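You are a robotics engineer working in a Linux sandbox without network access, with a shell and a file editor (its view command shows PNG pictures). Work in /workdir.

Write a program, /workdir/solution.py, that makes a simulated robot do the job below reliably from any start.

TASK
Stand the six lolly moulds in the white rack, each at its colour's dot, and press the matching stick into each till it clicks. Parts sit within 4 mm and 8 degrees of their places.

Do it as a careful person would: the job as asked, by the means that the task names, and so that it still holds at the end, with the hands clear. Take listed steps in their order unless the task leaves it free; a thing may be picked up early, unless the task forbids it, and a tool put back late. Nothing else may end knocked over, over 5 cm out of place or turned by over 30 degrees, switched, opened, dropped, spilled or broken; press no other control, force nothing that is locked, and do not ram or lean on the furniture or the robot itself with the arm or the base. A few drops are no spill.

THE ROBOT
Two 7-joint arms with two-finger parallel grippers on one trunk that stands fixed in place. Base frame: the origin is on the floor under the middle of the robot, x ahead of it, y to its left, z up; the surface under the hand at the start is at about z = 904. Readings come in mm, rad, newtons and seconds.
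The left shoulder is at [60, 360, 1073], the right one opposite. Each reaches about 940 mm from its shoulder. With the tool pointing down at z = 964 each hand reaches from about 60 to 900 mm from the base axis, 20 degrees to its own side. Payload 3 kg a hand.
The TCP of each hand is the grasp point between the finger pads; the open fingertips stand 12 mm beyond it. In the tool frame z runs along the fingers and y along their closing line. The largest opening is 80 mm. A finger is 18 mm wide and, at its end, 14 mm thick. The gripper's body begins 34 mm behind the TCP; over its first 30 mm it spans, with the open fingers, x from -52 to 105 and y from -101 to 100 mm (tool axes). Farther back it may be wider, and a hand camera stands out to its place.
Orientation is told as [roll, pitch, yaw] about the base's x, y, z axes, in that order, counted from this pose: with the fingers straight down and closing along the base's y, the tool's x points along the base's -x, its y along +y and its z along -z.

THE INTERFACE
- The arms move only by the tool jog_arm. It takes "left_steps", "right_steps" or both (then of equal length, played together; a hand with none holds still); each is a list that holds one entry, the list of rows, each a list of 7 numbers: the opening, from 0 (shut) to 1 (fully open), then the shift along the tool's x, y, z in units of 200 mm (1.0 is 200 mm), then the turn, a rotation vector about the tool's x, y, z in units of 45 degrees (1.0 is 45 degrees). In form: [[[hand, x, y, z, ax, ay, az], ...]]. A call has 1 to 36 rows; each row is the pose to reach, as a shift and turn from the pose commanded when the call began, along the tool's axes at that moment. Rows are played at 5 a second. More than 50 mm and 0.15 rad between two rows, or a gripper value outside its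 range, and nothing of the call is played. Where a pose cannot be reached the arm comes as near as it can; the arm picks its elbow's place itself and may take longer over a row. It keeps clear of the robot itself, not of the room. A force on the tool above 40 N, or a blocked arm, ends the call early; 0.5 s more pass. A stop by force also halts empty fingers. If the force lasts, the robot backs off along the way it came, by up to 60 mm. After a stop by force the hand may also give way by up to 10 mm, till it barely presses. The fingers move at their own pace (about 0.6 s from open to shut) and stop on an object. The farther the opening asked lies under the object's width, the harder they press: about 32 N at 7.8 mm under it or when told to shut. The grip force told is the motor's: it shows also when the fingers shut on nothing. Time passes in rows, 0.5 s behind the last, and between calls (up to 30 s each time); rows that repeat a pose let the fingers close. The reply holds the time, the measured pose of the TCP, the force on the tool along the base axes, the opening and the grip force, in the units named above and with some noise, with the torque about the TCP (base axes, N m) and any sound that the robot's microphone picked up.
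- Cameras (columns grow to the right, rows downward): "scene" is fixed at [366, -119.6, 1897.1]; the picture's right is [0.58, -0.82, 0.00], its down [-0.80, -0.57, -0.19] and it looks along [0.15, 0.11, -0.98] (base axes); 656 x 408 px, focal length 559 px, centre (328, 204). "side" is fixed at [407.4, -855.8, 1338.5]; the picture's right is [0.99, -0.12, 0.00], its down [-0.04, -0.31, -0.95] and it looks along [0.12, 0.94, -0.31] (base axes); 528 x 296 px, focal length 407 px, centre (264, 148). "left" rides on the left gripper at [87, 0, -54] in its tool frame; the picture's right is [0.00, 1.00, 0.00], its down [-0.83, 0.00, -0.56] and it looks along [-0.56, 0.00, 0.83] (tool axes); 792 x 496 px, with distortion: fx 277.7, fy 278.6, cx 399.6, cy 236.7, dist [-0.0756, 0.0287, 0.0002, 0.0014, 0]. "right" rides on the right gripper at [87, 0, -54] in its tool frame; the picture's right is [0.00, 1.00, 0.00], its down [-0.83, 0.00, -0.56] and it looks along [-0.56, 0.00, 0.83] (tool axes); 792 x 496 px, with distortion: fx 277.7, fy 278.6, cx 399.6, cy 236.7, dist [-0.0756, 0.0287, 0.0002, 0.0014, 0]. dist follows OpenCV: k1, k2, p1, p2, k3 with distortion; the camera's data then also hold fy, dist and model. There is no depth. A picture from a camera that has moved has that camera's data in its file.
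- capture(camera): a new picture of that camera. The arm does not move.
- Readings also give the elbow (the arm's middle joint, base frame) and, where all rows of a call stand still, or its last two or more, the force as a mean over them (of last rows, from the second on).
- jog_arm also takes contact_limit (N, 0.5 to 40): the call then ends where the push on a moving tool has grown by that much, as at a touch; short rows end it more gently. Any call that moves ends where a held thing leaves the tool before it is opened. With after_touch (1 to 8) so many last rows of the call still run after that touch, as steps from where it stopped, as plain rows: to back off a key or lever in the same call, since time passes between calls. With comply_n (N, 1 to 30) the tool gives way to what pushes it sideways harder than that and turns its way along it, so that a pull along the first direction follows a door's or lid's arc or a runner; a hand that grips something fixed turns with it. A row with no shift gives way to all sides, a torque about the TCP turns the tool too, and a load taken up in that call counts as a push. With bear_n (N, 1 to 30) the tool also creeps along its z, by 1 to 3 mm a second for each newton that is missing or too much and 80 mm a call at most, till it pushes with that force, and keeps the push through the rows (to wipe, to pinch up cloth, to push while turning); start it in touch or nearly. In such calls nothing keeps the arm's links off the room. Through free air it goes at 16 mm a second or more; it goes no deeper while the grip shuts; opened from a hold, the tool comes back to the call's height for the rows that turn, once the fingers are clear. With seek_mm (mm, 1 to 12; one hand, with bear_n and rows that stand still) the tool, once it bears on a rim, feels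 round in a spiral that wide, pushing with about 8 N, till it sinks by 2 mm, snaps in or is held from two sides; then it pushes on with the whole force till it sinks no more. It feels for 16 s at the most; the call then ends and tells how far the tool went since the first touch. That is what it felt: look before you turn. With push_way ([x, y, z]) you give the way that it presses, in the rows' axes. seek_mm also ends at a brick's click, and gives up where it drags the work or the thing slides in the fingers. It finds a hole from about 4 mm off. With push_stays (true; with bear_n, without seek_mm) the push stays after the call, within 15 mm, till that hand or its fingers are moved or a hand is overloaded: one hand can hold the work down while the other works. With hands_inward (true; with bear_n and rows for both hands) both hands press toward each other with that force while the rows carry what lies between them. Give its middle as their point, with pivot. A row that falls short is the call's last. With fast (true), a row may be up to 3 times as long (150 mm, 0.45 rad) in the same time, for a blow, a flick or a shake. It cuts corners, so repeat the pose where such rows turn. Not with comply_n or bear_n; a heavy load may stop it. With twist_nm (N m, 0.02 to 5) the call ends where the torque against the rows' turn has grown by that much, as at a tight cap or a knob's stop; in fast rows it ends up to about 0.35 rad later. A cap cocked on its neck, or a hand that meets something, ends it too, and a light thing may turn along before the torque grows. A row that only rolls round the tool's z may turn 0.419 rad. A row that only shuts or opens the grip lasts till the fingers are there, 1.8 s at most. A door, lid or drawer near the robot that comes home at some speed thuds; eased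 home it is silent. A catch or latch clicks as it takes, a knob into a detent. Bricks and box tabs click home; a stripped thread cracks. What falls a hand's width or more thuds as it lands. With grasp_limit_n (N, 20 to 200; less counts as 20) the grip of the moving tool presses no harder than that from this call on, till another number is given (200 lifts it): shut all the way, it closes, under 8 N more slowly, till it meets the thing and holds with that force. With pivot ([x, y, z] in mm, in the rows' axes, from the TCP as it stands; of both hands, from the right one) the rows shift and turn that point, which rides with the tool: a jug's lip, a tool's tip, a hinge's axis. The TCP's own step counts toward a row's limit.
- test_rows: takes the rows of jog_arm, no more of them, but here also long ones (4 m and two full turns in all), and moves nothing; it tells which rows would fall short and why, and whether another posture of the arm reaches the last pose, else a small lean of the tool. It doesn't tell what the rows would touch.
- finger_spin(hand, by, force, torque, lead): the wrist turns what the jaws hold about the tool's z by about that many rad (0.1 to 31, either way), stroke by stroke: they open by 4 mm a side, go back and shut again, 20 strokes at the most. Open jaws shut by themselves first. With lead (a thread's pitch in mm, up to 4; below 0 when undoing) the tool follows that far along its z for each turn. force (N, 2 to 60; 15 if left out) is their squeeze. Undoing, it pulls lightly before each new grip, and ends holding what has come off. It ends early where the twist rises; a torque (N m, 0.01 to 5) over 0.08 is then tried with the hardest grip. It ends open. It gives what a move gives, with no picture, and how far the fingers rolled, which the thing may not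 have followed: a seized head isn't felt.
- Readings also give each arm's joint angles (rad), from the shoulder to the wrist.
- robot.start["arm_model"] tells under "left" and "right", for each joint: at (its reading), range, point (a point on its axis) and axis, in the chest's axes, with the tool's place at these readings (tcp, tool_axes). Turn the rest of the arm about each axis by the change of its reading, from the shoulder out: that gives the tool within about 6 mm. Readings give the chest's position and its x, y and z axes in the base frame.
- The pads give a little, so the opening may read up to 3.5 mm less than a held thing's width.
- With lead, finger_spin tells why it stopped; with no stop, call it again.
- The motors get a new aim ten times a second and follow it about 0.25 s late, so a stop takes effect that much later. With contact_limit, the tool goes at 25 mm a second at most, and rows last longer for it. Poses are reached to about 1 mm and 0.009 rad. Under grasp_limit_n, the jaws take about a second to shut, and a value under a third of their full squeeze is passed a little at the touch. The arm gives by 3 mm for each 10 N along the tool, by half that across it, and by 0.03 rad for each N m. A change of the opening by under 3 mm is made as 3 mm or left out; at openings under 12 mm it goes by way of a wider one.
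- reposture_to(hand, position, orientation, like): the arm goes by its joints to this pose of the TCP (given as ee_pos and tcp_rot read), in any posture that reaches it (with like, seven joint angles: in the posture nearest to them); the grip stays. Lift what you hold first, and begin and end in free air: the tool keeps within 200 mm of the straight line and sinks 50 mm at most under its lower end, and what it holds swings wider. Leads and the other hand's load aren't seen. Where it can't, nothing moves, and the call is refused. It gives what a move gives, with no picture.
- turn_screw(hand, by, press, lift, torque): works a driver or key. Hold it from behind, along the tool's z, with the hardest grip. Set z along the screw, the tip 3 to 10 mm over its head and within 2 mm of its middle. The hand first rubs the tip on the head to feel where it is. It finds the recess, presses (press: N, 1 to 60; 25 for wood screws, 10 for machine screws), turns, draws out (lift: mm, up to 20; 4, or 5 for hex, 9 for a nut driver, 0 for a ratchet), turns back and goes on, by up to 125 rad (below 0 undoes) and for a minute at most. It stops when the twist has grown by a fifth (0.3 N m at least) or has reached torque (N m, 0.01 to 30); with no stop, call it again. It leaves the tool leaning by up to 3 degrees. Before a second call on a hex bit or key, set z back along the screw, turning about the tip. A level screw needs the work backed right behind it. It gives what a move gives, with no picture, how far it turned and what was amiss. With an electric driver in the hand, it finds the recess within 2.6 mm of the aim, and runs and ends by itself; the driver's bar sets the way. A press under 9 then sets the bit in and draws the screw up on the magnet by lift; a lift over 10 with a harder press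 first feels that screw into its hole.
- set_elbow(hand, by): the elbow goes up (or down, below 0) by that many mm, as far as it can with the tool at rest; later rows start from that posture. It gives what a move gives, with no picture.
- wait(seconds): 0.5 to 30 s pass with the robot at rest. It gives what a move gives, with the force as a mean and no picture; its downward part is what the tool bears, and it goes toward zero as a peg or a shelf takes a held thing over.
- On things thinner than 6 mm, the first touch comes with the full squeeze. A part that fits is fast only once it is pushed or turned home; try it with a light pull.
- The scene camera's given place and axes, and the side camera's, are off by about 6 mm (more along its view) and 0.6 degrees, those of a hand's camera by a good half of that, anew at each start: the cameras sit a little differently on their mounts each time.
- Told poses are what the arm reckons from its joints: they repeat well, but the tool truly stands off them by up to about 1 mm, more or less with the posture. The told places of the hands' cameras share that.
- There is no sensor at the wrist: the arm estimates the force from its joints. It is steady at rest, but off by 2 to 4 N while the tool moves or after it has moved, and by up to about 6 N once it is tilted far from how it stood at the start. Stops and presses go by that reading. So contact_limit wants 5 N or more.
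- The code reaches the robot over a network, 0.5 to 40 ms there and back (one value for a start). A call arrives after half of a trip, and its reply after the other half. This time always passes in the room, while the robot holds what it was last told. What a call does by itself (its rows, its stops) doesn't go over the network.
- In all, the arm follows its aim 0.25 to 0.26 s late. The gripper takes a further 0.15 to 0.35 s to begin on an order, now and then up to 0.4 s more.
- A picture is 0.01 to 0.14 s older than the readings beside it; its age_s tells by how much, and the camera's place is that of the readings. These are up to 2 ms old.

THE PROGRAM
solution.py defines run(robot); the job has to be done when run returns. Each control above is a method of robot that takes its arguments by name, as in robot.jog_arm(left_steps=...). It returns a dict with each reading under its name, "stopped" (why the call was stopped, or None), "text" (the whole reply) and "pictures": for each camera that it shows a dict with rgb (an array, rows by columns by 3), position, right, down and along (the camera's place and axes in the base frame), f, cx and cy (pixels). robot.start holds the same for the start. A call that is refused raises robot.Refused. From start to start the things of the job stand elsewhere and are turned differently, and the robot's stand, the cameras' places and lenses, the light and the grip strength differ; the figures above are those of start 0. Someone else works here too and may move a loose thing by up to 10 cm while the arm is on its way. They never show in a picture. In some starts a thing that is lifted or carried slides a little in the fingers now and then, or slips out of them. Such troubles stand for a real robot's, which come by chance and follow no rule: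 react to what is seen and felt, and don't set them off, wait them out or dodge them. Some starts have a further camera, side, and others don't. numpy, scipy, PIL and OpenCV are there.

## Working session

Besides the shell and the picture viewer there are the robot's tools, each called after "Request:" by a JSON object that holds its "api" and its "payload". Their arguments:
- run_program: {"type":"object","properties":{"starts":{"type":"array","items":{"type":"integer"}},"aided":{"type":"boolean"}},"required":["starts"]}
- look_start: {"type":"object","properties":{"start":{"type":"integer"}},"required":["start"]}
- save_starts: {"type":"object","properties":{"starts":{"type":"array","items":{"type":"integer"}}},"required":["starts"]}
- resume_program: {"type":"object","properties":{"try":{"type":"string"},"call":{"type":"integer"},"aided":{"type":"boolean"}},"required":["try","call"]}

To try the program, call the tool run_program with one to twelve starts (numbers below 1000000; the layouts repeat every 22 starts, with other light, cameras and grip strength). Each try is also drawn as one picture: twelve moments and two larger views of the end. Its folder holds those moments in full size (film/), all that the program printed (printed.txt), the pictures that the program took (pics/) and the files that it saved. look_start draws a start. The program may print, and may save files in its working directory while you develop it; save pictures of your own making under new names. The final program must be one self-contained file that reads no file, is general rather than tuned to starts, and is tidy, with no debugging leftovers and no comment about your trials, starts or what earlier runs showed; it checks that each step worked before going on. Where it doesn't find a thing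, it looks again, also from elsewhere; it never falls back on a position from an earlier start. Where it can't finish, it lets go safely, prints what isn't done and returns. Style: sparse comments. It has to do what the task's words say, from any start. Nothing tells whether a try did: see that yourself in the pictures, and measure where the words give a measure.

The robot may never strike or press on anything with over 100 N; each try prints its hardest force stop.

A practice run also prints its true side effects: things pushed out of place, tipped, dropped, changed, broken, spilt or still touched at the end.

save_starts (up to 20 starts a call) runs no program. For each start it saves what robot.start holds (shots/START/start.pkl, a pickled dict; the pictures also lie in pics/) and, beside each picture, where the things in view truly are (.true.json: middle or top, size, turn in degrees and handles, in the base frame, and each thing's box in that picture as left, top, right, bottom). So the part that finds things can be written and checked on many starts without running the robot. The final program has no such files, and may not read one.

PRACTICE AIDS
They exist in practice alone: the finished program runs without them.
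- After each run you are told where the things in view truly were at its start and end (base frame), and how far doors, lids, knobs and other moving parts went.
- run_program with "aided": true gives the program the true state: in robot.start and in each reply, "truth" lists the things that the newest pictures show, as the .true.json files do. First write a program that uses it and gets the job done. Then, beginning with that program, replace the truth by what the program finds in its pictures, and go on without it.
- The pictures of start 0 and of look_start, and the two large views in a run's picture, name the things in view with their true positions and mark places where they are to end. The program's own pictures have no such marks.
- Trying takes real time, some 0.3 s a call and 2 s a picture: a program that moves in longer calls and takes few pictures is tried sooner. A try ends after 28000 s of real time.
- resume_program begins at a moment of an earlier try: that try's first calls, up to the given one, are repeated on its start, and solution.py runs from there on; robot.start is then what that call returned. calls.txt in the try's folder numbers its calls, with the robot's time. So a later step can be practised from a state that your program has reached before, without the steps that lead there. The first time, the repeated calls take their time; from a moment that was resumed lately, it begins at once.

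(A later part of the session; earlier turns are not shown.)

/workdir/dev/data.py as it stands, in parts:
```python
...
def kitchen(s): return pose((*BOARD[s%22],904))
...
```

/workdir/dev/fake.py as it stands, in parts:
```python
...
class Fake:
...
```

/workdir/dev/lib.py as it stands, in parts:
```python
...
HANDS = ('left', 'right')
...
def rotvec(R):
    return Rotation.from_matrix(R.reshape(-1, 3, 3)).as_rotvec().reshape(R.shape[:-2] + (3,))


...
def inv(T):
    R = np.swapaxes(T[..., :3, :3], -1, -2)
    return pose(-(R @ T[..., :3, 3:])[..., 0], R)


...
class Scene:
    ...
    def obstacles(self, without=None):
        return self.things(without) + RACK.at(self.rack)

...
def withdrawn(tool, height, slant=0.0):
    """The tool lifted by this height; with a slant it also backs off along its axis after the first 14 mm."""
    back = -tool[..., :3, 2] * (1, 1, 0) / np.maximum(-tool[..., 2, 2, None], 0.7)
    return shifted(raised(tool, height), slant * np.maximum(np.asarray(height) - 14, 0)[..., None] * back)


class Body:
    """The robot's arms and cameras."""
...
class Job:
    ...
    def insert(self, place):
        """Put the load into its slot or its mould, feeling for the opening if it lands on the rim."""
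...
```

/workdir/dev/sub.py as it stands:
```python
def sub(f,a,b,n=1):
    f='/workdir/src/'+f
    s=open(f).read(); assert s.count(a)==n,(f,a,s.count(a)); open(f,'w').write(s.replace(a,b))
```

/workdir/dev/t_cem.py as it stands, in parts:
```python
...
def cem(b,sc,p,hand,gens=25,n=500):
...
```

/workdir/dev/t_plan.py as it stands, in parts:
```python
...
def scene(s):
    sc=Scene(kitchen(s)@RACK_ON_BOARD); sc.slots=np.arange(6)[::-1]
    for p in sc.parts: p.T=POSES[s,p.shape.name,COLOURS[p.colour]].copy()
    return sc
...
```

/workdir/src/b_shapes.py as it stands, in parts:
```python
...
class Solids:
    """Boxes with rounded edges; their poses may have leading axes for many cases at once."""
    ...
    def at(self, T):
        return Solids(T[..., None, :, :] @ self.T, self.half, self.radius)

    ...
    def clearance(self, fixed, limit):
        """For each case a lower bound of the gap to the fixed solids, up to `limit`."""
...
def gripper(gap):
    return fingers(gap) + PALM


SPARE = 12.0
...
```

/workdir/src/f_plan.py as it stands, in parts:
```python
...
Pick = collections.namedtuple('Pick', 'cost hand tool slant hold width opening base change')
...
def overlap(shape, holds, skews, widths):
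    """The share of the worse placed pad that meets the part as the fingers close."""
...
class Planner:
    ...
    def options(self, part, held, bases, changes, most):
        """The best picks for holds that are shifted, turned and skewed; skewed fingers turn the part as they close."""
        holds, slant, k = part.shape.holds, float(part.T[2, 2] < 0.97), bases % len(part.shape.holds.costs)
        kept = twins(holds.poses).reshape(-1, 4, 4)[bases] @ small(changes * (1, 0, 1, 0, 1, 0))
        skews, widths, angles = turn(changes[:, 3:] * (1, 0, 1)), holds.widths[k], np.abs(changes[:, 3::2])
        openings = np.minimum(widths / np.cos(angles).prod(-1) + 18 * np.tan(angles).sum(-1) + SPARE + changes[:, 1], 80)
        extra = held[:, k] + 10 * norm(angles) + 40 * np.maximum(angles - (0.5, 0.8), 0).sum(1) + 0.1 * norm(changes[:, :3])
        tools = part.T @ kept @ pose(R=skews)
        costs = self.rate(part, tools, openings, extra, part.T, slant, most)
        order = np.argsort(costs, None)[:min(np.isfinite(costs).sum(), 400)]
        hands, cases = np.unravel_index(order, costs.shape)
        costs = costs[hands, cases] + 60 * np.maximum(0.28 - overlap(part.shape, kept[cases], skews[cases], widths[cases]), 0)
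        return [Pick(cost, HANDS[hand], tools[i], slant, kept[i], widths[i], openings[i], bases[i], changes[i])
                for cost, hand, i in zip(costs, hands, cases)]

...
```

```bash
cd /workdir && cat src/c_wparts.py src/e_motion.py
```

```text
# ---------------------------------------------------------------- the parts

VOXEL = 4.0
FREE, LEVEL = (30, 30, 30, 0.5, 0.5, 0.5), (5, 5, 0.3, 0.005, 0.005, 0.2)


def colour_clouds(views, solids, points):
    """For each colour, the points that have it in nearly all pictures which show them."""
    labels = np.full((len(views), len(points)), -1, np.int8)
    for view, row in zip(views, labels):
        tints = np.stack([cv2.dilate(tint, np.ones((2, 2))) for tint in view.tints])
        pixels = view.project(points)
        seen = view.inside(pixels)
        column, line = np.round(pixels[seen]).astype(int).T
        row[seen] = np.where(tints.max(0) > 0.5, tints.argmax(0), 6)[line, column]
    hits = np.stack([(labels == colour).sum(0) for colour in range(6)])
    some = np.flatnonzero(hits.max(0) >= 2)
    some = some[solids.distance(points[some]) > 1]
    labels, points = labels[:, some], points[some]
    for view, row in zip(views, labels):
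        row[~view.shows(points, solids)] = -1
    clouds = []
    for colour in range(6):
        hit = (labels == colour).sum(0)
        miss = (labels == 6).sum(0) + 0.3 * ((labels >= 0) & (labels < 6) & (labels != colour)).sum(0)
        evidence = hit / (hit + 2 * miss + 0.7)
        clouds.append((points[(evidence > 0.5) & (hit >= 2)], evidence[(evidence > 0.5) & (hit >= 2)]))
    return clouds


def heaps(points, evidence):
    """The connected heaps among grid points, strongest first."""
    if not len(points):
        return []
    cells = np.round((points - points.min(0)) / VOXEL).astype(int)
    filled = np.zeros(cells.max(0) + 1, bool)
    filled[tuple(cells.T)] = True
    label = ndimage.label(filled, np.ones((3, 3, 3)))[0][tuple(cells.T)]
    mass = np.bincount(label, evidence - 0.45)
    return [(points[label == k], evidence[label == k]) for k in np.argsort(-mass)[:4] if mass[k] > 10]


def guesses(shape, points, evidence):
    """Unlike poses in which the shape fills the heap and leaves little of it around."""
    weights = (evidence - 0.45) ** 2
    middle = np.average(points, 0, weights)
    corner = np.round((middle - points[0]) / VOXEL) * VOXEL + points[0] - 30 * VOXEL
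    cells = np.round((points - corner) / VOXEL).astype(int)
    within = ((cells >= 0) & (cells <= 60)).all(1)
    volume = np.zeros((61, 61, 61), np.float32)
    volume[tuple(cells[within].T)] = evidence[within] ** 2
    strides, shifts = np.array([61 * 61, 61, 1]), grid(*[np.arange(-3, 4)] * 3).reshape(-1, 3)
    shifts = shifts[norm(shifts) < 3.5]
    long = np.linalg.eigh(np.cov(points.T, aweights=weights))[1][:, 2]
    ways = unit(np.random.default_rng(0).normal(size=(260, 3)))
    ways = np.vstack([ways[np.abs(ways @ long) > 0.8], long, -long])
    leaning = (frame(ways, (0.6, 0.8, 0.01))[:, None] @ about(EZ, np.arange(0, 180, 22.5))).reshape(-1, 3, 3)
    for R in (leaning, shape.lying(slice(None), 10)):
        score = 0
        for probes, sign in ((shape.core, 1), (shape.shell, -1)):
            cells = np.round((probes - shape.core.mean(0)) @ R.transpose(0, 2, 1) / VOXEL).astype(int) + 30
            score = score + sign * volume.ravel()[(cells @ strides)[..., None] + shifts @ strides].mean(1)
        poses = pose(corner + (30 + shifts[score.argmax(1)]) * VOXEL - R @ shape.core.mean(0), R)
        score = score.max(1)
        for _ in range(3):
            best = poses[score.argmax()]
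            score[(R[:, :, 2] @ best[:3, 2] > 0.85) & (np.abs(R[:, :, 0] @ best[:3, 0]) > 0.8)] = -9
            yield best


def near_rim(view, T):
    """The edge behind which a close camera looks into the dark of a mould."""
    ends = apply(T, [(0, 0, 40), (0, 0, -40)])
    toward = view.pose[:3, 3] - ends[0]
    if norm(toward) > 170 or unit(toward) @ T[:3, 2] < 0.15:
        return np.zeros((0, 3)), np.zeros((0, 2))
    points, normals = outline(view, [MOUTH], T, 2)
    near = normals @ unit(np.diff(view.project(ends), axis=0)[0]) > 0.6
    return points[near], normals[near]


def best_of(fits):
    return max(fits, key=lambda fit: fit.agreement, default=Fit(None, 0.0, 0))


class Part:
    def __init__(self, shape, colour):
        self.shape, self.colour, self.name = shape, colour, '%s %s' % (COLOURS[colour], shape.name)
        self.T, self.clicked, self.doubted, self.tries = None, False, False, 0

    def solids(self):
        return boxes() if self.T is None else self.shape.solids.at(self.T)


class Scene:
    """What is known of the counter and the things on it."""

    def __init__(self, rack):
        self.rack, self.kitchen, self.slots = rack, rack @ inv(RACK_ON_BOARD), None
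        self.snags = []     # tool poses at which something went wrong
        self.parts = [Part(shape, colour) for shape in (MOULD, STICK) for colour in range(6)]

    def partner(self, part):
        return self.parts[self.parts.index(part) - 6]

    def surfaces(self):
        return SURFACES.at(self.kitchen)

    def things(self, without=None):
        return sum((part.solids() for part in self.parts if part is not without), (NEIGHBOURS + HOLDERS).at(self.kitchen))

    def obstacles(self, without=None):
        return self.things(without) + RACK.at(self.rack)

    def goal(self, part):
        return self.rack @ pose((0, SLOT_Y[self.slots[part.colour]], part.shape.height), about(EZ, 90))

    def in_place(self, part, slack=1.0):
        if part.T is None:
            return False
        distance, angle = apart(self.goal(part), np.stack([part.T, part.T @ HALF_TURN]))
        return distance[0] < 4 * slack and angle.min() < np.radians(8) * slack

    def done(self, part):
        return self.in_place(part) and (part.shape is MOULD or part.clicked)

    def study_rack(self, views):
        """Measure the cameras on the rack, and read its dots."""
        self.rack = calibrate(views, self.rack, self.things())
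        self.kitchen = self.rack @ inv(RACK_ON_BOARD)
        balance_white(views, self.rack, self.things())
        self.slots = read_dots(views, self.rack, self.things())

    def follow_rack(self, views, start=None, reaches=(5, 3, 1.5, 1)):
        """Update the rack's pose, and that of the parts in it; false if it is not where it should show."""
        start, solids = self.rack if start is None else start, self.things()
        fit = refine(lambda T, reach: [edges for view in views for edges in rack_edges(view, T, solids, reach)],
                     start, (reaches[0], reaches[0], 0.01, 1e-4, 1e-4, reaches[0] / 200), start, reaches)
        if fit.agreement > 0.4 and fit.seen > 40:
            for part in filter(self.in_place, self.parts):
                part.T = fit.T @ inv(self.rack) @ part.T
            self.rack = fit.T
        return fit.agreement > 0.25 or fit.seen < 80

    def fit(self, part, T, views, spread=FREE, axes=None, reaches=(6, 4, 2, 2)):
        solids, alike = self.obstacles(part), self.partner(part).solids()

        def edges_at(now, reach):
            found = []
            for view in views:
                eye, lines = view.pose[:3, 3], [(*outline(view, part.shape.pieces, now, 4), view.tints[part.colour], 16)]
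                if part.shape is MOULD:
                    lines.append((*near_rim(view, now), view.darkness, 0))
                for points, normals, belongs, run in lines:
                    shown = view.shows(points, solids) & ~alike.hide(eye, 2 * points - eye)
                    if shown.sum() >= 6:
                        found.append(Edges(view, points[shown], normals[shown], belongs, reach, run))
            return found

        return refine(edges_at, T, spread, pose(T[:3, 3]) if axes is None else axes, reaches)

    def missing(self, part, views):
        """Whether the pictures show the part's place without its colour."""
        points, solids, tints = apply(part.T, part.shape.core), self.obstacles(part).grown(5), []
        for view in views:
            pixels = view.project(points)
            tints.extend(sample(view.tints[part.colour], pixels)[view.shows(points, solids) & view.inside(pixels, 30)])
        return len(tints) > 40 and np.mean(tints) < 0.04

    def measure(self, part, view):
        """The part's pose from one close picture; it still rests as it did, but may have shifted or turned."""
        spread = (3, 3, 0.5, 0.012, 0.012, 0.08)
        best = self.fit(part, part.T, [view], spread, reaches=(4, 3, 2, 1.5))
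        starts = (shifted(pose(part.T[:3, 3], about(EZ, angle) @ part.T[:3, :3]), (x, y, 0))
                  for x, y, angle in itertools.product((-9, 0, 9), (-9, 0, 9), (-18, 0, 18)))
        moved = best_of(self.fit(part, T, [view], spread) for T in starts if best.agreement < 0.62)
        return moved if moved.agreement > best.agreement + 0.14 else best

    def in_hand(self, part, T, view, play):
        """The pose of the held part. A slide or a turn needs clear evidence, above all if the part is seen end-on."""
        def fit(start, shift, angle):
            return self.fit(part, start, [view], (shift, 0.4, shift, 0.01 + play / 2, angle, 0.01 + play), view.tool,
                            (2 * shift + 1, shift + 1, 2, 1.5))

        down = unit(view.tool[:3, :3] @ (-view.tool[2, :3] * (1, 0, 1)) + 1e-6)
        best = fit(T, 1 + 10 * play, 0.01 + play)
        end_on = abs(unit(view.pose[:3, 3] - T[:3, 3]) @ T[:3, 2]) > 0.9
        for angles, drops, margin, doubt in (([0], (5, 11, 17, 23, 30), 0.1, 0.7),
                                             ((-45, -30, -16, -7, 7, 16, 30, 45), (0, 9, 19), 0.17 - play, 0.5 + 2.5 * play)):
            if best.agreement < (0.28 if end_on else doubt):
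                turned = view.tool @ pose(R=about(EY, angles)) @ inv(view.tool) @ T
                found = best_of(fit(shifted(start, drop * down), 3, 0.01 if len(angles) == 1 else 0.08)
                                for start in turned for drop in drops)
                best = found if found.agreement > best.agreement + margin else best
        return best

    def settled(self, part, fit, views):
        """The fit, bettered by letting the part rest as it would on a level surface, if the pictures agree."""
        ups = part.shape.ups(fit.T)
        up = ups[ups[:, 2].argmax()]
        if up[2] < np.cos(np.radians(12)):
            return fit
        T = pose(fit.T[:3, 3], turn(np.cross(up, EZ)) @ fit.T[:3, :3])
        gap = self.surfaces().distance(apply(T, part.shape.corners)).min()
        lands = gap < (3.5 if T[2, 2] > 0.9 else 10)
        resting = self.fit(part, raised(T, -gap * lands), views, LEVEL[:2] + (0.3 if lands else 3,) + LEVEL[3:])
        return resting if resting.agreement > fit.agreement - (0.12 if gap < -1.5 else 0.04) else fit

    def plausible(self, part, fit):
        if fit.agreement < 0.4 or fit.seen < 30:
            return False
        corners, partner = apply(fit.T, part.shape.corners), self.partner(part)
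        sunk = -NEIGHBOURS.at(self.kitchen).distance(apply(fit.T, part.shape.core)).min()
        borne = (self.surfaces() + self.obstacles(part)).distance(corners).min() < 8
        return borne and sunk < 10 and (partner.T is None or norm(partner.T[:3, 3] - fit.T[:3, 3]) > 18)

    def search(self, part, heap, views):
        best = best_of(self.fit(part, T, views, reaches=(9, 7, 4, 2)) for T in guesses(part.shape, *heap))
        if best.agreement < 0.25:
            return best
        turns = np.array([np.eye(3), about(EX, 180), about(EZ, 45), about(EZ, 90), about(EZ, 135)])
        return self.settled(part, best_of(self.fit(part, T, views) for T in best.T @ pose(R=turns)), views)

    def locate(self, views):
        """Confirm the parts whose poses are known, and search for the others."""
        self.confirm(views, 0.45)
        if all(part.T is not None for part in self.parts):
            return
        points = grid(np.arange(-380, 300, VOXEL), np.arange(-440, 440, VOXEL), np.arange(3, 145, VOXEL))
        clouds = colour_clouds(views, self.obstacles(), points.reshape(-1, 3) + self.kitchen[:3, 3])
        for least in (0.55, 0.4):
            for part in self.parts:
                if part.T is None:
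                    points, evidence = clouds[part.colour]
                    free = (self.obstacles() + self.partner(part).solids().grown(4)).distance(points) > 1
                    fits = (self.search(part, heap, views) for heap in heaps(points[free], evidence[free]))
                    best = best_of(fit for fit in fits if self.plausible(part, fit))
                    part.T = best.T if best.agreement > least else None
        self.confirm(views, 0.35)

    def confirm(self, views, least):
        for part in self.parts[::-1]:
            part.clicked = part.clicked and not self.missing(part, views)
            if part.clicked or (part.shape is MOULD and self.in_place(self.partner(part), 3)):
                part.T = self.goal(part)
            elif part.T is not None:
                fit = self.settled(part, self.fit(part, part.T, views, (8, 8, 8, 0.2, 0.2, 0.2)), views)
                part.T = fit.T if fit.agreement > least else None
                if part.shape is MOULD and self.in_place(part, 1.5):
                    part.T = self.goal(part)


# ---------------------------------------------------------------- moving

class Trouble(Exception):
    """A step that did not work out."""


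def effort(swings):
    """Rows needed between neighbouring swings at full speed."""
    steps = np.diff(swings, axis=-2)
    return np.maximum(norm(steps[..., :3]) / 44, norm(steps[..., 3:]) / 0.13)


def curve(controls, t):
    t = np.asarray(t)[:, None]
    return np.hstack([(1 - t) ** 3, 3 * t * (1 - t) ** 2, 3 * t * t * (1 - t), t ** 3]) @ controls


def paced(swings, speed):
    """Poses for the rows along a way, starting and ending gently."""
    along = np.r_[0, np.cumsum(effort(swings) / speed + 1e-9)]
    count = int(np.ceil(along[-1] + 1.8))
    steps = np.minimum(1, 0.36 * np.minimum(np.arange(count) + 1, count - np.arange(count)) + 0.02)
    marks = np.cumsum(steps) / steps.sum() * along[-1]
    return from_swing(np.column_stack([np.interp(marks, along, column) for column in swings.T]))


def subdivided(start, poses, length, angle):
    rows = []
    for A, B in zip([start, *poses], poses):
        rows.extend(blend(A, B, np.linspace(0, 1, int(max(np.divide(apart(A, B), (length, angle)))) + 2)[1:]))
    return np.array(rows)


def withdrawn(tool, height, slant=0.0):
    """The tool lifted by this height; with a slant it also backs off along its axis after the first 14 mm."""
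    back = -tool[..., :3, 2] * (1, 1, 0) / np.maximum(-tool[..., 2, 2, None], 0.7)
    return shifted(raised(tool, height), slant * np.maximum(np.asarray(height) - 14, 0)[..., None] * back)


class Body:
    """The robot's arms and cameras."""

    def __init__(self, robot):
        self.robot, self.state = robot, robot.start
        self.mounts = {name: Mount() for name in HANDS + ('scene', 'side')}
        chest = pose(self.state['chest position'], frame(self.state['chest axes'][2], self.state['chest axes'][0]))
        self.arms = {hand: Arm(self.state['arm_model'][hand], chest) for hand in HANDS}
        self.opening = dict.fromkeys(HANDS, 80.0)
        self.aims = {hand: self.tool(hand) for hand in HANDS}
        self.random, self.clicked = np.random.default_rng(0), False

    def tool(self, hand):
        R = Rotation.from_euler('xyz', self.state[hand + '_tcp_rot']).as_matrix() @ TOOL_DOWN
        return pose(self.state[hand + '_ee_pos'], R)

    def joints(self, hand):
        return np.array(self.state[hand + '_joint angles'])

    def gap(self, hand):
        return float(self.state[hand + '_finger_gap'])

    def solids(self, hand):
        return self.arms[hand].solids(self.joints(hand)) + gripper(self.gap(hand)).at(self.tool(hand))

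    def view(self, camera, picture):
        robot = sum((self.solids(hand) for hand in HANDS if hand != camera), boxes())
        return View(camera, picture, self.mounts[camera], robot, self.gap(camera) if camera in HANDS else 0)

    def look(self, camera):
        view = self.view(camera, self.robot.capture(camera=camera)['pictures'][camera])
        if camera in HANDS:
            self.aims[camera] = view.tool
        return view

    def play(self, hand, poses, opening=None, **options):
        """Go through the poses; returns why the move stopped early, if it did."""
        if opening is not None:
            self.opening[hand] = float(np.clip(opening, 0, 80))
        poses = subdivided(self.aims[hand], poses, 49, 0.147)
        for rows in np.array_split(poses, -(-len(poses) // 36)):
            steps = inv(self.aims[hand]) @ rows
            steps = np.c_[np.full(len(rows), self.opening[hand] / 80), steps[:, :3, 3] / 200,
                          rotvec(steps[:, :3, :3]) / (np.pi / 4)]
            try:
                self.state = self.robot.jog_arm(**{hand + '_steps': [steps.tolist()]}, **options)
            except self.robot.Refused as refusal:
                raise Trouble('a move was refused: %s' % refusal)
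            self.clicked |= any(sound in str(self.state.get('heard')) for sound in ('click', 'snap'))
            trace(self, hand, rows, options)  #D
            distance, angle = apart(self.tool(hand), rows[-1])
            followed = not self.state['stopped'] and distance < 12 and angle < 0.05
            self.aims[hand] = rows[-1] if followed else self.tool(hand)
            if self.state['stopped']:
                return self.state['stopped']
        return None

    def creep(self, hand, poses, force):
        """Go slowly from pose to pose, up to a touch of this force; gives the height left to go."""
        self.play(hand, subdivided(self.aims[hand], poses, 8, 0.08), contact_limit=force)
        return (self.tool(hand) - poses[-1])[2, 3]

    def descend(self, hand, goal, force, slant=0.0, hop=0.0):
        """Hop up a little if asked, line up over the goal and sink to it."""
        start = raised(self.aims[hand], hop)
        drop = start[2, 3] - goal[2, 3]
        way = withdrawn(goal, np.array([drop, 14, 0] if slant else [drop, 0]), slant)
        return self.creep(hand, [start, *way] if hop else way, force)

    def rise(self, hand, height, slant=0.0, speed=0.3):
        way = to_swing(withdrawn(self.aims[hand], np.linspace(0, height, 30), slant))
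        self.follow(hand, way, speed)

    def grip(self, hand, opening):
        self.play(hand, self.aims[hand][None], opening)

    def straighten(self, hand, carried, world):
        """The elbow creeps round with every move; bring it back if the way there is free."""
        arm, q, T = self.arms[hand], self.joints(hand), self.aims[hand]
        (ideal,), (strain,) = arm.reach(T[None], arm.rest)
        if np.isfinite(strain) and np.abs(ideal - q).max() > 0.4:
            joints = np.linspace(q, ideal, 15)
            tools = arm.forward(joints)
            room = np.minimum(carried.at(tools).clearance(world, 30), arm.solids(joints).clearance(world, 30))
            sway = apart(tools[0], tools)[0].max()
            trace_posture(self, hand, ideal, room.min(), sway)  #D
            if room.min() > min(6 + sway / 2, 25) and sway < 70:
                angles = Rotation.from_matrix(T[:3, :3] @ TOOL_DOWN).as_euler('xyz')
                with contextlib.suppress(self.robot.Refused):
                    self.state = self.robot.reposture_to(hand=hand, position=T[:3, 3].tolist(),
                                                         orientation=angles.tolist(), like=ideal.tolist())
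                    trace(self, hand, T[None], self.joints(hand) - ideal)  #D
                    if self.state['stopped']:
                        raise Trouble(self.state['stopped'])

    def route(self, hand, q, goal, carried, world):
        """A free, smooth way from the posture q to the goal: its swings and the joints at its end."""
        arm = self.arms[hand]
        start, end = arm.swing(arm.forward(q)), arm.swing(goal)
        for count, spread in ((40, 1.0), (160, 1.8)):
            ends = np.tile(end, (count, 1))
            ends[count * 3 // 4:, 5] -= 2 * np.pi * np.sign(end[5] - start[5]) * (abs(end[5] - start[5]) > 1.5)
            controls = start + np.linspace(0, 1, 4)[:, None] * (ends - start)[:, None]
            inner, chance = controls[1:, 1:3], self.random.random((6, count - 1, 2))
            inner[..., :3] += (np.stack([start, end])[:, :3] - inner[..., :3]) * chance[0, ..., None]
            inner[..., 3:] += (np.stack([start, end])[:, 3:] - inner[..., 3:]) * (chance[1, ..., None] * 2 - 1)
            inner[..., 0] -= 150 * spread * chance[2] ** 2
            inner[..., 1] += 50 * spread * (chance[3] - chance[4])
            inner[..., 2] += 110 * spread * (chance[5] - 0.1)
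            length = effort(curve(controls, np.linspace(0, 1, 20))).sum(-1)
            swings = curve(controls, np.linspace(0, 1, int(np.clip(2 * length[0], 12, 60))))
            poses = from_swing(swings)
            joints, strain = arm.track(q, poses)
            strain[:, :2] = np.minimum(strain[:, :2], 2)
            cost = length + 4 * strain.max(1) + 4 * strain[:, -1]
            good = np.isfinite(cost)
            if good.any():
                room = np.minimum(carried.at(poses[good]).clearance(world, 30),
                                  arm.solids(joints[good]).clearance(world, 30))
                least = np.minimum(8, np.minimum(room[:, 0], np.maximum(room[:, -1], 3)) - 1)
                cost[good] += np.where(room.min(1) > least, 25 * ((1 - room / 30) ** 2).mean(1)
                                       + 25 * (1 - room.min(1) / 30), np.inf)
                best = cost.argmin()
                if np.isfinite(cost[best]):
                    return curve(controls[best], np.linspace(0, 1, 80)), joints[best, -1]
        return None

    def follow(self, hand, way, speed, opening=None):
        poses = paced(way, speed)
        stopped = self.play(hand, poses, opening)
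        distance, angle = apart(self.tool(hand), poses[-1])
        if stopped or distance > 8 or angle > 0.06:
            raise Trouble('the %s hand did not arrive: %s' % (hand, stopped))
```

```bash
cd /workdir && cat src/d_arm.py src/z_debug.py dev/t_plan.py dev/t_plan2.py dev/build.sh dev/lg.sh dev/sub.py; ls dev; ls
```

```text
# ---------------------------------------------------------------- arms

def to_swing(T):
    """A tool pose as position, lean (a level rotation vector) and yaw."""
    q = Rotation.from_matrix(T[..., :3, :3].reshape(-1, 3, 3) @ TOOL_DOWN).as_quat(canonical=True)
    yaw = 2 * np.arctan2(q[:, 2], q[:, 3])
    lean = (Rotation.from_quat(q) * Rotation.from_rotvec(-yaw[:, None] * EZ)).as_rotvec()
    return np.concatenate([T[..., :3, 3], np.c_[lean[:, :2], yaw].reshape(T.shape[:-2] + (3,))], -1)


def from_swing(s):
    return pose(s[..., :3], turn(s[..., 3:] * (1, 1, 0)) @ turn(s[..., 3:] * EZ) @ TOOL_DOWN)


def limb(a, b, radius, side, width=0):
    half = np.array([width / 2, 0, norm(b - a) / 2])
    return Solids(pose((a + b + side * width) / 2, frame(b - a, side))[None], half[None], np.array([radius]))


class Arm:
    """An arm's kinematics; `track` moves the joints as little as possible, as the robot does."""

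    def __init__(self, model, chest):
        self.at = np.array(model['at'])
        self.low, self.high = np.array(model['range']).T
        self.points = p = apply(chest, model['point'])
        self.axes = a = unit(model['axis']) @ chest[:3, :3].T
        self.tool = chest @ pose(model['tcp'], frame(model['tool_axes'][2], model['tool_axes'][0]))
        self.twists = np.zeros((7, 4, 4))
        self.twists[:, :3, :3], self.twists[:, :3, 3] = np.cross(np.eye(3), a[:, None]), np.cross(p, a)
        self.side = np.sign(p[0, 1])
        flange, forearm = apply(self.tool, (0, 0, -207)), a[4] * np.sign(a[4] @ (p[3] - p[4]))
        self.limbs = ((2, limb(p[1], p[3], 68.0, a[3])), (4, limb(p[3], p[4], 62.0, a[5])),
                      (4, limb(p[4] + 170 * forearm, p[4], 48.0, -self.side * a[5], 82)),
                      (5, limb(p[4], flange, 52.0, a[5])),
                      (5, limb(flange, apply(self.tool, (0, 0, -245)), 48.0, a[5])))
        self.home = pose((330, 430 * self.side, COUNTER_HEIGHT + 290), TOOL_DOWN)
        self.rest = np.array([0, 0, 0, 2, 0, 1.4, 0])
        self.rest = self.reach(self.home[None], self.rest)[0][0]

    def frames(self, q):
        angle = (q - self.at)[..., None, None]
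        F = np.eye(4) + np.sin(angle) * self.twists + (1 - np.cos(angle)) * (self.twists @ self.twists)
        for j in range(1, 7):
            F[..., j, :, :] = F[..., j - 1, :, :] @ F[..., j, :, :]
        return F

    def forward(self, q):
        return self.frames(q)[..., 6, :, :] @ self.tool

    def solids(self, q):
        F = self.frames(q)
        return sum((solid.at(F[..., j, :, :]) for j, solid in self.limbs), boxes())

    def step(self, q, goal):
        """The joints after one step toward the goal, and the error (mm) before it."""
        F = self.frames(q)
        T = F[..., 6, :, :] @ self.tool
        axes = (F[..., :3, :3] @ self.axes[..., None])[..., 0]
        points = (F[..., :3, :3] @ self.points[..., None])[..., 0] + F[..., :3, 3]
        J = np.concatenate([np.cross(axes, T[..., None, :3, 3] - points) / 300, axes], -1)
        error = np.concatenate([(goal[..., :3, 3] - T[..., :3, 3]) / 300,
                                np.cross(T[..., :3, :3], goal[..., :3, :3], axis=-2).sum(-1) / 2], -1)
        change = J @ np.linalg.solve(np.swapaxes(J, -1, -2) @ J + 1e-3 * np.eye(6), error[..., None])
        return q + np.clip(change[..., 0], -0.5, 0.5), 300 * norm(error)

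    def track(self, q, poses):
        """Joints and their strain along ways of poses (way, step, 4, 4)."""
        q, joints, misses = np.broadcast_to(q, poses.shape[:-3] + (7,)), [], []
        for k in range(poses.shape[-3]):
            for _ in range(3):
                q, miss = self.step(q, poses[..., k, :, :])
            joints.append(q)
            misses.append(miss)
        joints = np.stack(joints, -2)
        return joints, np.where(np.stack(misses, -1) < 3, self.strain(joints), np.inf)

    def strain(self, q):
        """Zero well inside the joints' ranges, infinite at their ends and with the arm stretched."""
        room = np.minimum(q - self.low, self.high - q) - 0.08
        room[..., 3] = np.minimum(room[..., 3], q[..., 3] - 0.62)
        return np.where(room.min(-1) > 0, (np.maximum(1 - room / 0.45, 0) ** 2).sum(-1), np.inf)

    def swing(self, T):
        """The swing of a pose, with the yaw that keeps the last joint in its range."""
        s = to_swing(T)
        out = s[..., :2] - self.points[0, :2]
        middle = np.arctan2(out[..., 1], out[..., 0]) - (
            self.low[6] + self.high[6]) / 2 * np.sign(self.axes[6] @ self.tool[:3, 2])
        s[..., 5] = middle + (s[..., 5] - middle + np.pi) % (2 * np.pi) - np.pi
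        return s

    def reach(self, goals, q):
        """Joints and strain at each goal, going there directly from the posture q."""
        start, end = self.swing(self.forward(q)), self.swing(goals)
        for s in np.linspace(0, 1, 8)[1:]:
            q = self.step(np.broadcast_to(q, (len(goals), 7)), from_swing(start + s * (end - start)))[0]
        q, strain = self.track(q, goals[:, None])
        return q[:, 0], strain[:, 0]


import pickle, time
np.set_printoptions(precision=1, suppress=True, linewidth=200)
LOG, KEPT, T0, TROUBLES = [], [], time.time(), []
def note(job, *a):
    line = '%d %s' % (job.body.state['time'], ' '.join(str(x) for x in a))
    LOG.append(line)
    open('log.txt', 'a').write(line + '\n')
    if a[0] in ('TROUBLE', 'moved?'): print(line[:200])
def trace(body, hand, rows, options):
    s = body.state
    body.calls = getattr(body, 'calls', 0) + 1
    open('log.txt', 'a').write('      . %.1f %s n%d %s e%s F%s g%.1f %s %s\n' % (s['time'], hand[0], len(rows), rows[-1][:3, 3].round(), (body.tool(hand) - rows[-1])[:3, 3], np.array(s[hand + '_wrist_force']), body.gap(hand), (s['stopped'] or '')[:90], s.get('heard') or ('' if isinstance(options, dict) else np.abs(options).max().round(2))))
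def trace_posture(body, hand, ideal, room, sway):
    open('log.txt', 'a').write('      . drift %.2f room %.0f sway %.0f\n' % (np.abs(ideal - body.joints(hand)).max(), room, sway))
def desc(T):
    s = to_swing(T); return 'tilt %.0f yaw %.0f' % (np.degrees(norm(s[3:5])), np.degrees(s[5]))
def offset(A, B):
    return np.r_[B[:3, 3] - A[:3, 3], np.degrees(rotvec(B[:3, :3] @ A[:3, :3].T))]
def keep(job, kind, views, part=None, T=None):
    sc = job.scene
    rec = dict(kind=kind, time=job.body.state['time'], part=part and sc.parts.index(part), T=T, rack=sc.rack, kitchen=sc.kitchen, slots=sc.slots,
               parts=[p.T for p in sc.parts], load=job.load and (job.load.hand, job.load.hold, job.load.width),
               truth=TRUTH.copy(), state={k: v for k, v in job.body.state.items() if k not in ('pictures', 'text', 'arm_model')},
               views=[] if kind == 'check' else [dict(name=v.name, jpg=cv2.imencode('.png', v.rgb)[1] if False else cv2.imencode('.jpg', v.rgb[..., ::-1], [cv2.IMWRITE_JPEG_QUALITY, 97, cv2.IMWRITE_JPEG_SAMPLING_FACTOR, 0x111111])[1], gap=v.gap, told=v.told, focal=v.focal, centre=v.centre, dist=v.dist,
                           offset=v.mount.offset, white=v.mount.white, robot=(v.robot.T, v.robot.half, v.robot.radius)) for v in views])
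    if part is not None and part.name in TRUTH and kind != 'check':
        t = TRUTH[part.name]; open('log.txt', 'a').write('        true err %s tilt %.0f/%s\n' % (T[:3, 3] - t['centre'], np.degrees(np.arccos(np.clip(T[2, 2], -1, 1))), t.get('tilt')))
    with open('kept.pkl', 'ab') as f: pickle.dump(rec, f)
def DEBUG_STOP(job):
    TROUBLES.append(1); return len(TROUBLES) >= MAXT
def finish(job):
    print('sim %d real %d cpu %d' % (job.body.state['time'], time.time() - T0, time.process_time()))
MAXT = 8
TRUTH = {}
_run = run
def run(robot):
    class Spy:
        def __getattr__(self, name): return getattr(robot, name)
        def capture(self, camera):
            r = robot.capture(camera=camera)
            for t in r.get('truth', []): TRUTH[t['name'].replace('lolly ', '')] = t
            return r
    _run(Spy())
import sys; sys.path.insert(0,'/workdir/dev')
from data import *
np.set_printoptions(linewidth=200,suppress=True,precision=1)
POSES=pickle.load(open('/workdir/dev/poses.pkl','rb'))
def scene(s):
    sc=Scene(kitchen(s)@RACK_ON_BOARD); sc.slots=np.arange(6)[::-1]
    for p in sc.parts: p.T=POSES[s,p.shape.name,COLOURS[p.colour]].copy()
    return sc
def desc(T): 
    s=to_swing(T); return 'tilt %.0f yaw %.0f'%(np.degrees(norm(s[3:5])),np.degrees(s[5]))
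if __name__=='__main__':
  for s in map(int,sys.argv[1:]):
    b=Body(fake.Fake(s)); sc0=scene(s)
    for i,p0 in enumerate(sc0.parts):
        if p0.T[2,2]>.99: continue
        out=[]
        for mode in ('empty','full'):
            sc=scene(s); p=sc.parts[i]
            for q in sc.parts:
                if q is p: continue
                easy=q.T[2,2]>.99
                if mode=='empty' and easy and q.shape is p.shape: q.T=None
                if mode=='full' and (easy and q.shape is p.shape or q.shape is MOULD): q.T=sc.goal(q)
            P=Planner(sc,b.arms,b.random); o=P.picks(p,4)
            if not o: out.append('STUCK'); continue
            k=o[0]; ex=k.cost-P.onward(p)[0].min()
            sk=np.degrees(rotvec((inv(p.T@k.hold)@k.tool)[:3,:3]))[[2,0]].round()
            cl=gripper(k.opening).at(k.tool).clearance(sc.obstacles(p),12)
            out.append('%.0f %s %s %s w%.0f %s cl %.0f'%(ex,k.hand[0],desc(k.tool),k.hold[:3,3].round().astype(int),k.width,sk.astype(int) if sk.any() else '',cl) if ex>8 else '%.0f'%ex)
        if any(len(x)>2 for x in out): print(s,p.name,' | '.join(out),flush=True)
from t_plan import *
eff=int(sys.argv[1])
for a in sys.argv[2:]:
    s,kind,col=a.split(','); s=int(s); b=Body(fake.Fake(s)); sc=scene(s); p=[q for q in sc.parts if q.name==col+' '+kind][0]
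    for q in sc.parts:
        if q is not p and q.T[2,2]>.99 and q.shape is p.shape: q.T=None
    for seed in range(2):
        P=Planner(sc,b.arms,np.random.default_rng(seed)); t0=time.time(); P.onward(p); t1=time.time(); o=P.picks(p,eff); t2=time.time()
        if not o: print(a,'STUCK %.1f'%(t2-t1)); continue
        k=o[0]; sk=turn(k.change[3:]*(1,0,1))
        print(a,'%.0f'%k.cost,k.hand[0],desc(k.tool),k.hold[:3,3],'w%.0f op %.0f'%(k.width,k.opening),np.degrees(k.change[[5,3]]).round(),'cl %.1f'%gripper(k.opening).at(k.tool).clearance(sc.obstacles(p),12),
          'low %.1f'%gripper(k.opening).at(k.tool).clearance(sc.surfaces(),12),'ov %.2f'%overlap(p.shape,k.hold[None],sk[None],np.array([k.width]))[0],'t %.1f %.1f'%(t1-t0,t2-t1))
#!/bin/bash
# no argument: lib + debug solution; "final": solution without the debug lines
cd /workdir; cat src/[a-z]_*.py > dev/lib.py
if [ "$1" = final ]; then cat src/[a-y]_*.py | grep -v '#D$' > solution.py; elif [ "$1" = dev ]; then cp dev/lib.py solution.py; fi
#!/bin/bash
grep -v '^      \.' /workdir/runs/$1/log.txt | awk '/true err/{sub(/true err/,"T"); printf " |%s", $0; next}{printf "\n%s", $0}' | sed 's/  */ /g; s/\[ /[/g' | cut -c1-${2:-150}
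def sub(f,a,b,n=1):
    f='/workdir/src/'+f
    s=open(f).read(); assert s.count(a)==n,(f,a,s.count(a)); open(f,'w').write(s.replace(a,b))
base0.py
build.sh
cal0.py
crop.py
data.py
fake.py
geo.py
k.py
k2.py
lg.sh
lib.py
mc.py
mont.py
poses.pkl
sub.py
t_arm.py
t_bias.py
t_bias2.py
t_cal.py
t_carve.py
t_carve2.py
t_cem.py
t_col.py
t_col2.py
t_dims.py
t_find.py
t_findall.sh
t_hand.py
t_hand2.py
t_hand3.py
t_hyp.py
t_j.py
t_loc.py
t_locall.sh
t_mouth.py
t_neigh.py
t_plan.py
t_plan2.py
t_show.py
t_show2.py
t_slide.py
t_slot.py
t_toast.py
t_truth.py
t_why.py
v_stuck.py
x_survey.py
dev
pics
runs
shots
solution.py
src
start0
v
```

```bash
cd /workdir && python3 - <<'E'
import sys; sys.path.insert(0,'dev')
from sub import sub
sub('f_plan.py', """        costs = costs[hands, cases] + 60 * np.maximum(0.28 - overlap(part.shape, kept[cases], skews[cases], widths[cases]), 0)
        return [Pick(cost, HANDS[hand], tools[i], slant, kept[i], widths[i], openings[i], bases[i], changes[i])
                for cost, hand, i in zip(costs, hands, cases)]""",
"""        shares = overlap(part.shape, kept[cases], skews[cases], widths[cases])
        costs = costs[hands, cases] + 60 * np.maximum(0.28 - shares, 0) + 200 * np.maximum(0.14 - shares, 0)
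        return [Pick(cost, HANDS[hand], tools[i], slant, kept[i], widths[i], openings[i], bases[i], changes[i])
                for cost, hand, i, share in zip(costs, hands, cases, shares) if share > 0.06]""")
E
bash dev/build.sh && OMP_NUM_THREADS=1 python3 dev/t_plan2.py 30 5,mould,yellow; cat dev/t_cem.py; cat dev/v_stuck.py | head -30
```

```text
5,mould,yellow STUCK 3.8
5,mould,yellow STUCK 3.8
import sys; sys.path.insert(0,'/workdir/dev')
from t_plan import *
from t_why import NN
def evaluate(b,sc,p,hand,k,tw,X,detail=False):
    G=p.shape.holds; hold=twins(G.poses[k]@pose(X[:,:3]*(1,0,1),about(EY,np.degrees(X[:,4]))))[tw,np.arange(len(k))]
    t=hold@pose(R=turn(X[:,3:]*(1,0,1))); a=np.abs(X[:,3::2])
    op=np.minimum(G.widths[k]/np.cos(a).prod(-1)+18*np.tan(a).sum(-1)+SPARE+X[:,1],80); tools=p.T@t
    M={}
    M['surf']=gripper(op).at(tools).clearance(sc.surfaces(),9)*3
    M['part']=(gripper(op).at(t).clearance(p.shape.solids,9)-G.margins[k]+1)*3
    pad=apply(hold,grid(np.linspace(-8,8,7),[0],np.linspace(-5,11,7)).reshape(-1,3))
    d=p.shape.solids.distance(pad.reshape(-1,3)).reshape(len(k),-1); M['cover']=-np.sort(d,1)[:,7]*5+2
    way=withdrawn(tools[:,None],np.array([0,14,32,55,80]),1.)
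    M['obst']=gripper(op[:,None]).at(way).clearance(sc.obstacles(p),12).min(1)
    M['load']=p.solids().at(way[:,2:]@inv(tools)[:,None]).clearance(sc.obstacles(p),8).min(1)+4
    arm=b.arms[hand]; w=withdrawn(tools[:,None],np.array([70,14,0]),1.); j,st=arm.track(arm.reach(w[:,0],arm.rest)[0],w)
    miss=apart(arm.forward(j),w)[0].max(1); room=np.minimum(j-arm.low,arm.high-j)-.08; room[...,3]=np.minimum(room[...,3],j[...,3]-.62)
    M['reach']=np.where(miss>1,-miss/3,20); M['joint']=room.min((1,2))*50+2
    M['arm']=arm.solids(j[:,:2]).clearance(sc.surfaces()+sc.obstacles(p),25).min(1)-1.5
    m=np.array(list(M.values())); cost=(np.maximum(6-m,0)**1.5).sum(0)+12*norm(X[:,3::2])+30*np.maximum(a-(.6,.85),0).sum(1)
    if detail: return cost,M,tools,j
    return cost
def cem(b,sc,p,hand,gens=25,n=500):
    rng=np.random.default_rng(0); G=p.shape.holds; N=6000
    k=rng.integers(len(G.costs),size=N); tw=rng.integers(2,size=N); X=rng.triangular(-1,0,1,(N,6))*(2,0,2,.6,.15,.85)
    up=-(p.T@twins(G.poses[k])[tw,np.arange(N)])[:,2,2]>.3; k,tw,X=k[up],tw[up],X[up]
    c=evaluate(b,sc,p,hand,k,tw,X)
    for g in range(gens):
        o=np.argsort(c); seen=collections.Counter(); keep=[]
        for i in o:
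            seen[k[i],tw[i]]+=1
            if seen[k[i],tw[i]]<=3: keep.append(i)
            if len(keep)>=max(20,120-6*g): break
        k,tw,X,c=k[keep],tw[keep],X[keep],c[keep]; i=rng.integers(len(k),size=n)
        Y=X[i]+rng.normal(size=(n,6))*(2,1,2,.12,.12,.12)*rng.uniform(.15,1,(n,1))
        c=np.r_[c,evaluate(b,sc,p,hand,k[i],tw[i],Y)]; k,tw,X=np.r_[k,k[i]],np.r_[tw,tw[i]],np.vstack([X,Y])
    o=np.argsort(c)[:60]; c,M,tools,j=evaluate(b,sc,p,hand,k[o],tw[o],X[o],True); shown=[]
    for i in range(len(o)):
        if any(apart(tools[i],tools[m])[1]<.5 for m in shown): continue
        shown.append(i)
        print('  ',hand[0],'%.0f'%c[i],desc(tools[i]),'dir',tools[i][:2,2].round(1),apply(inv(p.T),tools[i][:3,3]),np.degrees(X[o[i],[5,3]]).round(),'w%d'%G.widths[k[o[i]]],*['%s %.1f'%(n,v[i]) for n,v in M.items() if v[i]<5],j[i,2])
        if len(shown)==2: break
if __name__=='__main__':
  for a in sys.argv[1:]:
    s,kind,col=a.split(','); s=int(s); b=Body(fake.Fake(s)); sc=scene(s); p=[q for q in sc.parts if q.name==col+' '+kind][0]
    for q in sc.parts:
        if q is not p and q.shape is p.shape: q.T=None
    print(a)
    for h in HANDS: cem(b,sc,p,h)
from t_plan import *
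ims=[]
for s,i in ((1,2),(5,2),(11,2),(17,7)):
    b,V=load(s); sc=scene(s); p=sc.parts[i]; P=p.T[:3,3]
    V=[v for v in V if v.name in HANDS and v.shows(P[None],sc.obstacles(p))[0]]
    V=sorted(V,key=lambda v:norm(v.pose[:3,3]-P))[:2]
    for v in V:
        c=v.project(P); rr=130*v.focal[0]/norm(v.local(P)); size=330; k=size/2/rr; o=c-rr
        im=cv2.warpAffine(np.ascontiguousarray(v.rgb[...,::-1]),np.array([[k,0,-o[0]*k],[0,k,-o[1]*k]]),(size,size),flags=cv2.INTER_CUBIC)
        N=NEIGHBOURS.at(sc.kitchen); wire(im,v,Solids(N.T[:1],N.half[:1],N.radius[:1]),(255,0,255),k,o)
        cv2.putText(im,'%d'%s,(5,15),0,.5,(0,255,255),1); ims.append(im)
cv2.imwrite('/workdir/v/a.png',tile(ims,4))
```

```bash
cd /workdir && OMP_NUM_THREADS=1 python3 dev/v_stuck.py; OMP_NUM_THREADS=1 python3 - <<'E'
import sys; sys.path.insert(0,'/workdir/dev')
from t_plan import *
for s in (1,5,11):
    sc=scene(s); p=sc.parts[2]
    K=inv(sc.kitchen)@p.T
    print(s, sc.kitchen[:3,3], np.degrees(rotvec(sc.kitchen[:3,:3])), 'part in kitchen', K[:3,3], 'z axis', K[:3,2].round(2), 'x', K[:3,0].round(2), 'base', p.T[:3,3])
E
```

```text
1 [650. -95. 904.] [0. 0. 0.] part in kitchen [180. 209.  10.] z axis [0.7 0.7 0. ] x [-0.7  0.7 -0. ] base [830. 114. 914.]
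5 [ 700. -145.  904.] [0. 0. 0.] part in kitchen [178. 223.  10.] z axis [0.5 0.9 0. ] x [-0.9  0.5  0.1] base [878.  78. 914.]
11 [650. -95. 904.] [0. 0. 0.] part in kitchen [186. 152.  10.] z axis [ 1.  -0.   0.1] x [0.  1.  0.1] base [836.  57. 914.]
```

View /workdir/v/a.png

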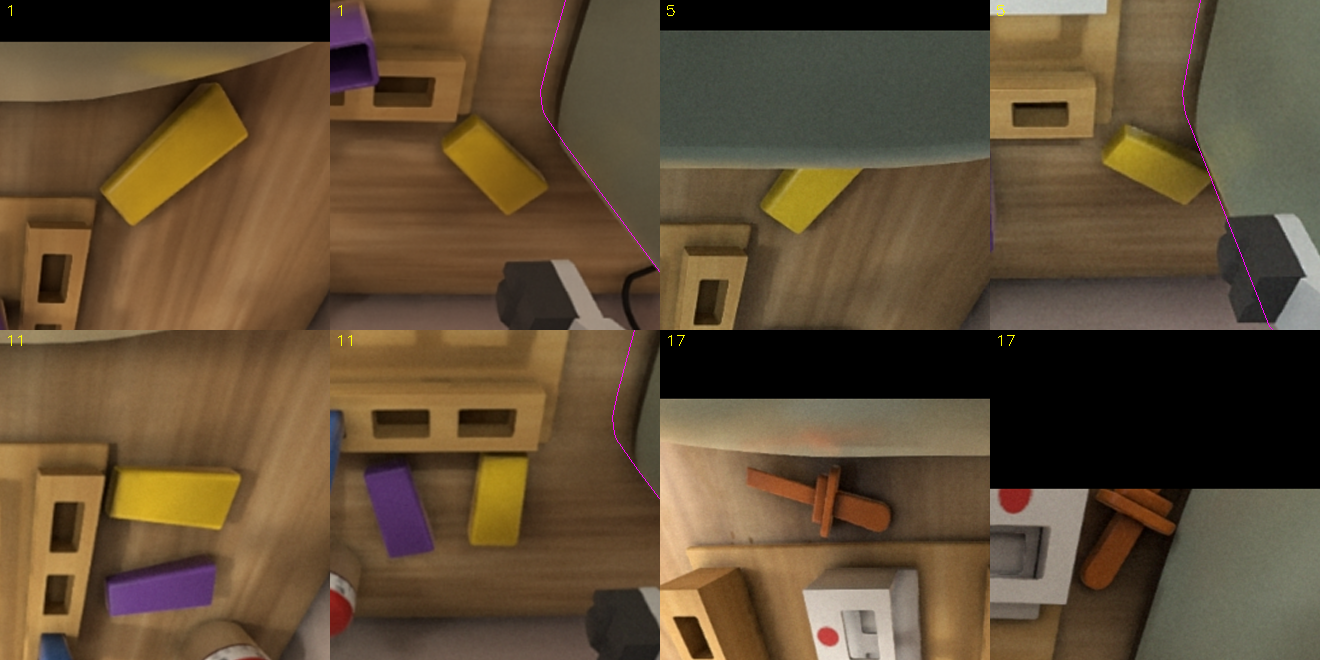

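```bash
cd /workdir && sed -i 's/-G.margins\[k\]+1)\*3/-2)*3/; /from t_why import NN/d' dev/t_cem.py && OMP_NUM_THREADS=1 timeout 500 python3 dev/t_cem.py 5,mould,yellow 1,mould,yellow
```

```text
5,mould,yellow
   l 213 tilt 35 yaw -114 dir [0.4 0.4] [  0.   15.4 -33. ] [ -9. -11.] w39 surf 4.8 obst -4.4 reach -14.9 joint -7.9 arm -3.0 [ 0.5  1.3 -0.2  0.4 -0.4  1.3 -1.4]
   l 277 tilt 49 yaw -141 dir [0.6 0.5] [  0.   16.3 -39.8] [ 11. -18.] w39 cover 4.0 obst -14.8 arm -25.2 [ 0.4  1.2  0.2  0.7 -1.1  1.1 -1.5]
   r 38 tilt 45 yaw -99 dir [0.3 0.6] [  0.   16.7 -33.2] [-22.  -0.] w39 obst -4.2 [0.3 1.2 0.2 0.7 0.5 0.7 1.8]
1,mould,yellow
   l 3 tilt 32 yaw -124 dir [0.3 0.5] [  0.   16.8 -35.9] [-6.  7.] w39 [ 0.4  1.   0.2  1.  -0.7  1.2 -1.4]
   r 5 tilt 21 yaw 67 dir [0.3 0.2] [  0.   17.1 -34.5] [-20.   4.] w39 [ 0.5  1.2  0.2  0.7 -0.2  0.9 -0.6]
```

```bash
cd /workdir && cat > dev/t_pair.py <<'E'
from t_cem import *
import t_cem
s=5; b=Body(fake.Fake(s)); sc=scene(s); p=sc.parts[2]
for q in sc.parts:
    if q is not p and q.shape is p.shape: q.T=None
orig=t_cem.evaluate
def ev(b,sc,p,hand,k,tw,X,detail=False):
    r=orig(b,sc,p,hand,k,tw,X,detail)
    if detail:
        c,M,tools,j=r; G=p.shape.holds; a=np.abs(X[:,3::2])
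        op=np.minimum(G.widths[k]/np.cos(a).prod(-1)+18*np.tan(a).sum(-1)+SPARE+X[:,1],80)
        O=sc.obstacles(p); print('op',op[0], 'tool in kitchen', (inv(sc.kitchen)@tools[0])[:3])
        for h in (0,14,32,55,80):
            g=gripper(op[0]).at(withdrawn(tools[0],h,1.))
            for i in range(len(g.half)):
                gi=Solids(g.T[i:i+1],g.half[i:i+1],g.radius[i:i+1])
                for m in range(len(O.half)):
                    d=gi.clearance(Solids(O.T[m:m+1],O.half[m:m+1],O.radius[m:m+1]),12)
                    if d<5: print(h,'grip',i,'obst',m,'%.1f'%d)
    return r
t_cem.evaluate=ev
cem(b,sc,p,'right')
E
OMP_NUM_THREADS=1 timeout 500 python3 dev/t_pair.py; cat dev/t_toast.py | head -40
```

```text
op 59.578947542705976 tool in kitchen [[  0.    0.9   0.3 162.4]
 [  0.7  -0.2   0.6 193.2]
 [  0.7   0.2  -0.7  25.9]]
0 grip 6 obst 17 -3.5
0 grip 7 obst 17 -4.2
0 grip 8 obst 0 -3.8
14 grip 7 obst 17 2.7
14 grip 8 obst 0 -3.8
   r 38 tilt 45 yaw -99 dir [0.3 0.6] [  0.   16.7 -33.2] [-22.  -0.] w39 obst -4.2 [0.3 1.2 0.2 0.7 0.5 0.7 1.8]
from k import *
V=[]
for run in ('013_start25','013_start26','013_start29','013_start31','013_start36','012_start10'):
    for r in records(run):
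        if r['kind']=='survey' or r['kind']=='hover':
            for v in views(r):
                if v.name in HANDS: v.K=r['kitchen']; V.append(v)
print(len(V))
zs=(8,25,50,80,110,140,165,180); P=grid(np.arange(-120,200,1.5),np.arange(215,335,1.5),zs); free=np.zeros(P.shape[:3]); 
for v in V:
    h,s,val=v.hsv(); wood=((h>15)&(h<38)&(s>.36)&(val>35)).astype(np.float32)
    wood=cv2.erode(wood,np.ones((2,2)))
    W=apply(v.K,P.reshape(-1,3)); px=v.project(W); ok=v.inside(px,3)&(v.local(W)[:,2]>30)
    free+=(sample(wood,px)*ok).reshape(free.shape)
N=Solids(NEIGHBOURS.T[:1],NEIGHBOURS.half[:1],NEIGHBOURS.radius[:1]); ims=[]
for i,z in enumerate(zs):
    im=cv2.cvtColor((255-np.clip(free[:,:,i]*30,0,200)).astype(np.uint8).T.copy(),cv2.COLOR_GRAY2BGR); im=cv2.resize(im,None,fx=3,fy=3,interpolation=0)
    d=cv2.resize(N.distance(P[:,:,i].reshape(-1,3)).reshape(P.shape[:2]).T.astype(np.float32),None,fx=3,fy=3); im[np.abs(d)<.3]=(255,0,255); im[np.abs(d+10)<.3]=(0,160,0)
    cv2.putText(im,str(z),(300,200),0,.7,(0,0,255),2); ims.append(im)
cv2.imwrite('/workdir/v/a.png',np.vstack([np.hstack(ims[i:i+2]) for i in range(0,8,2)]))
```

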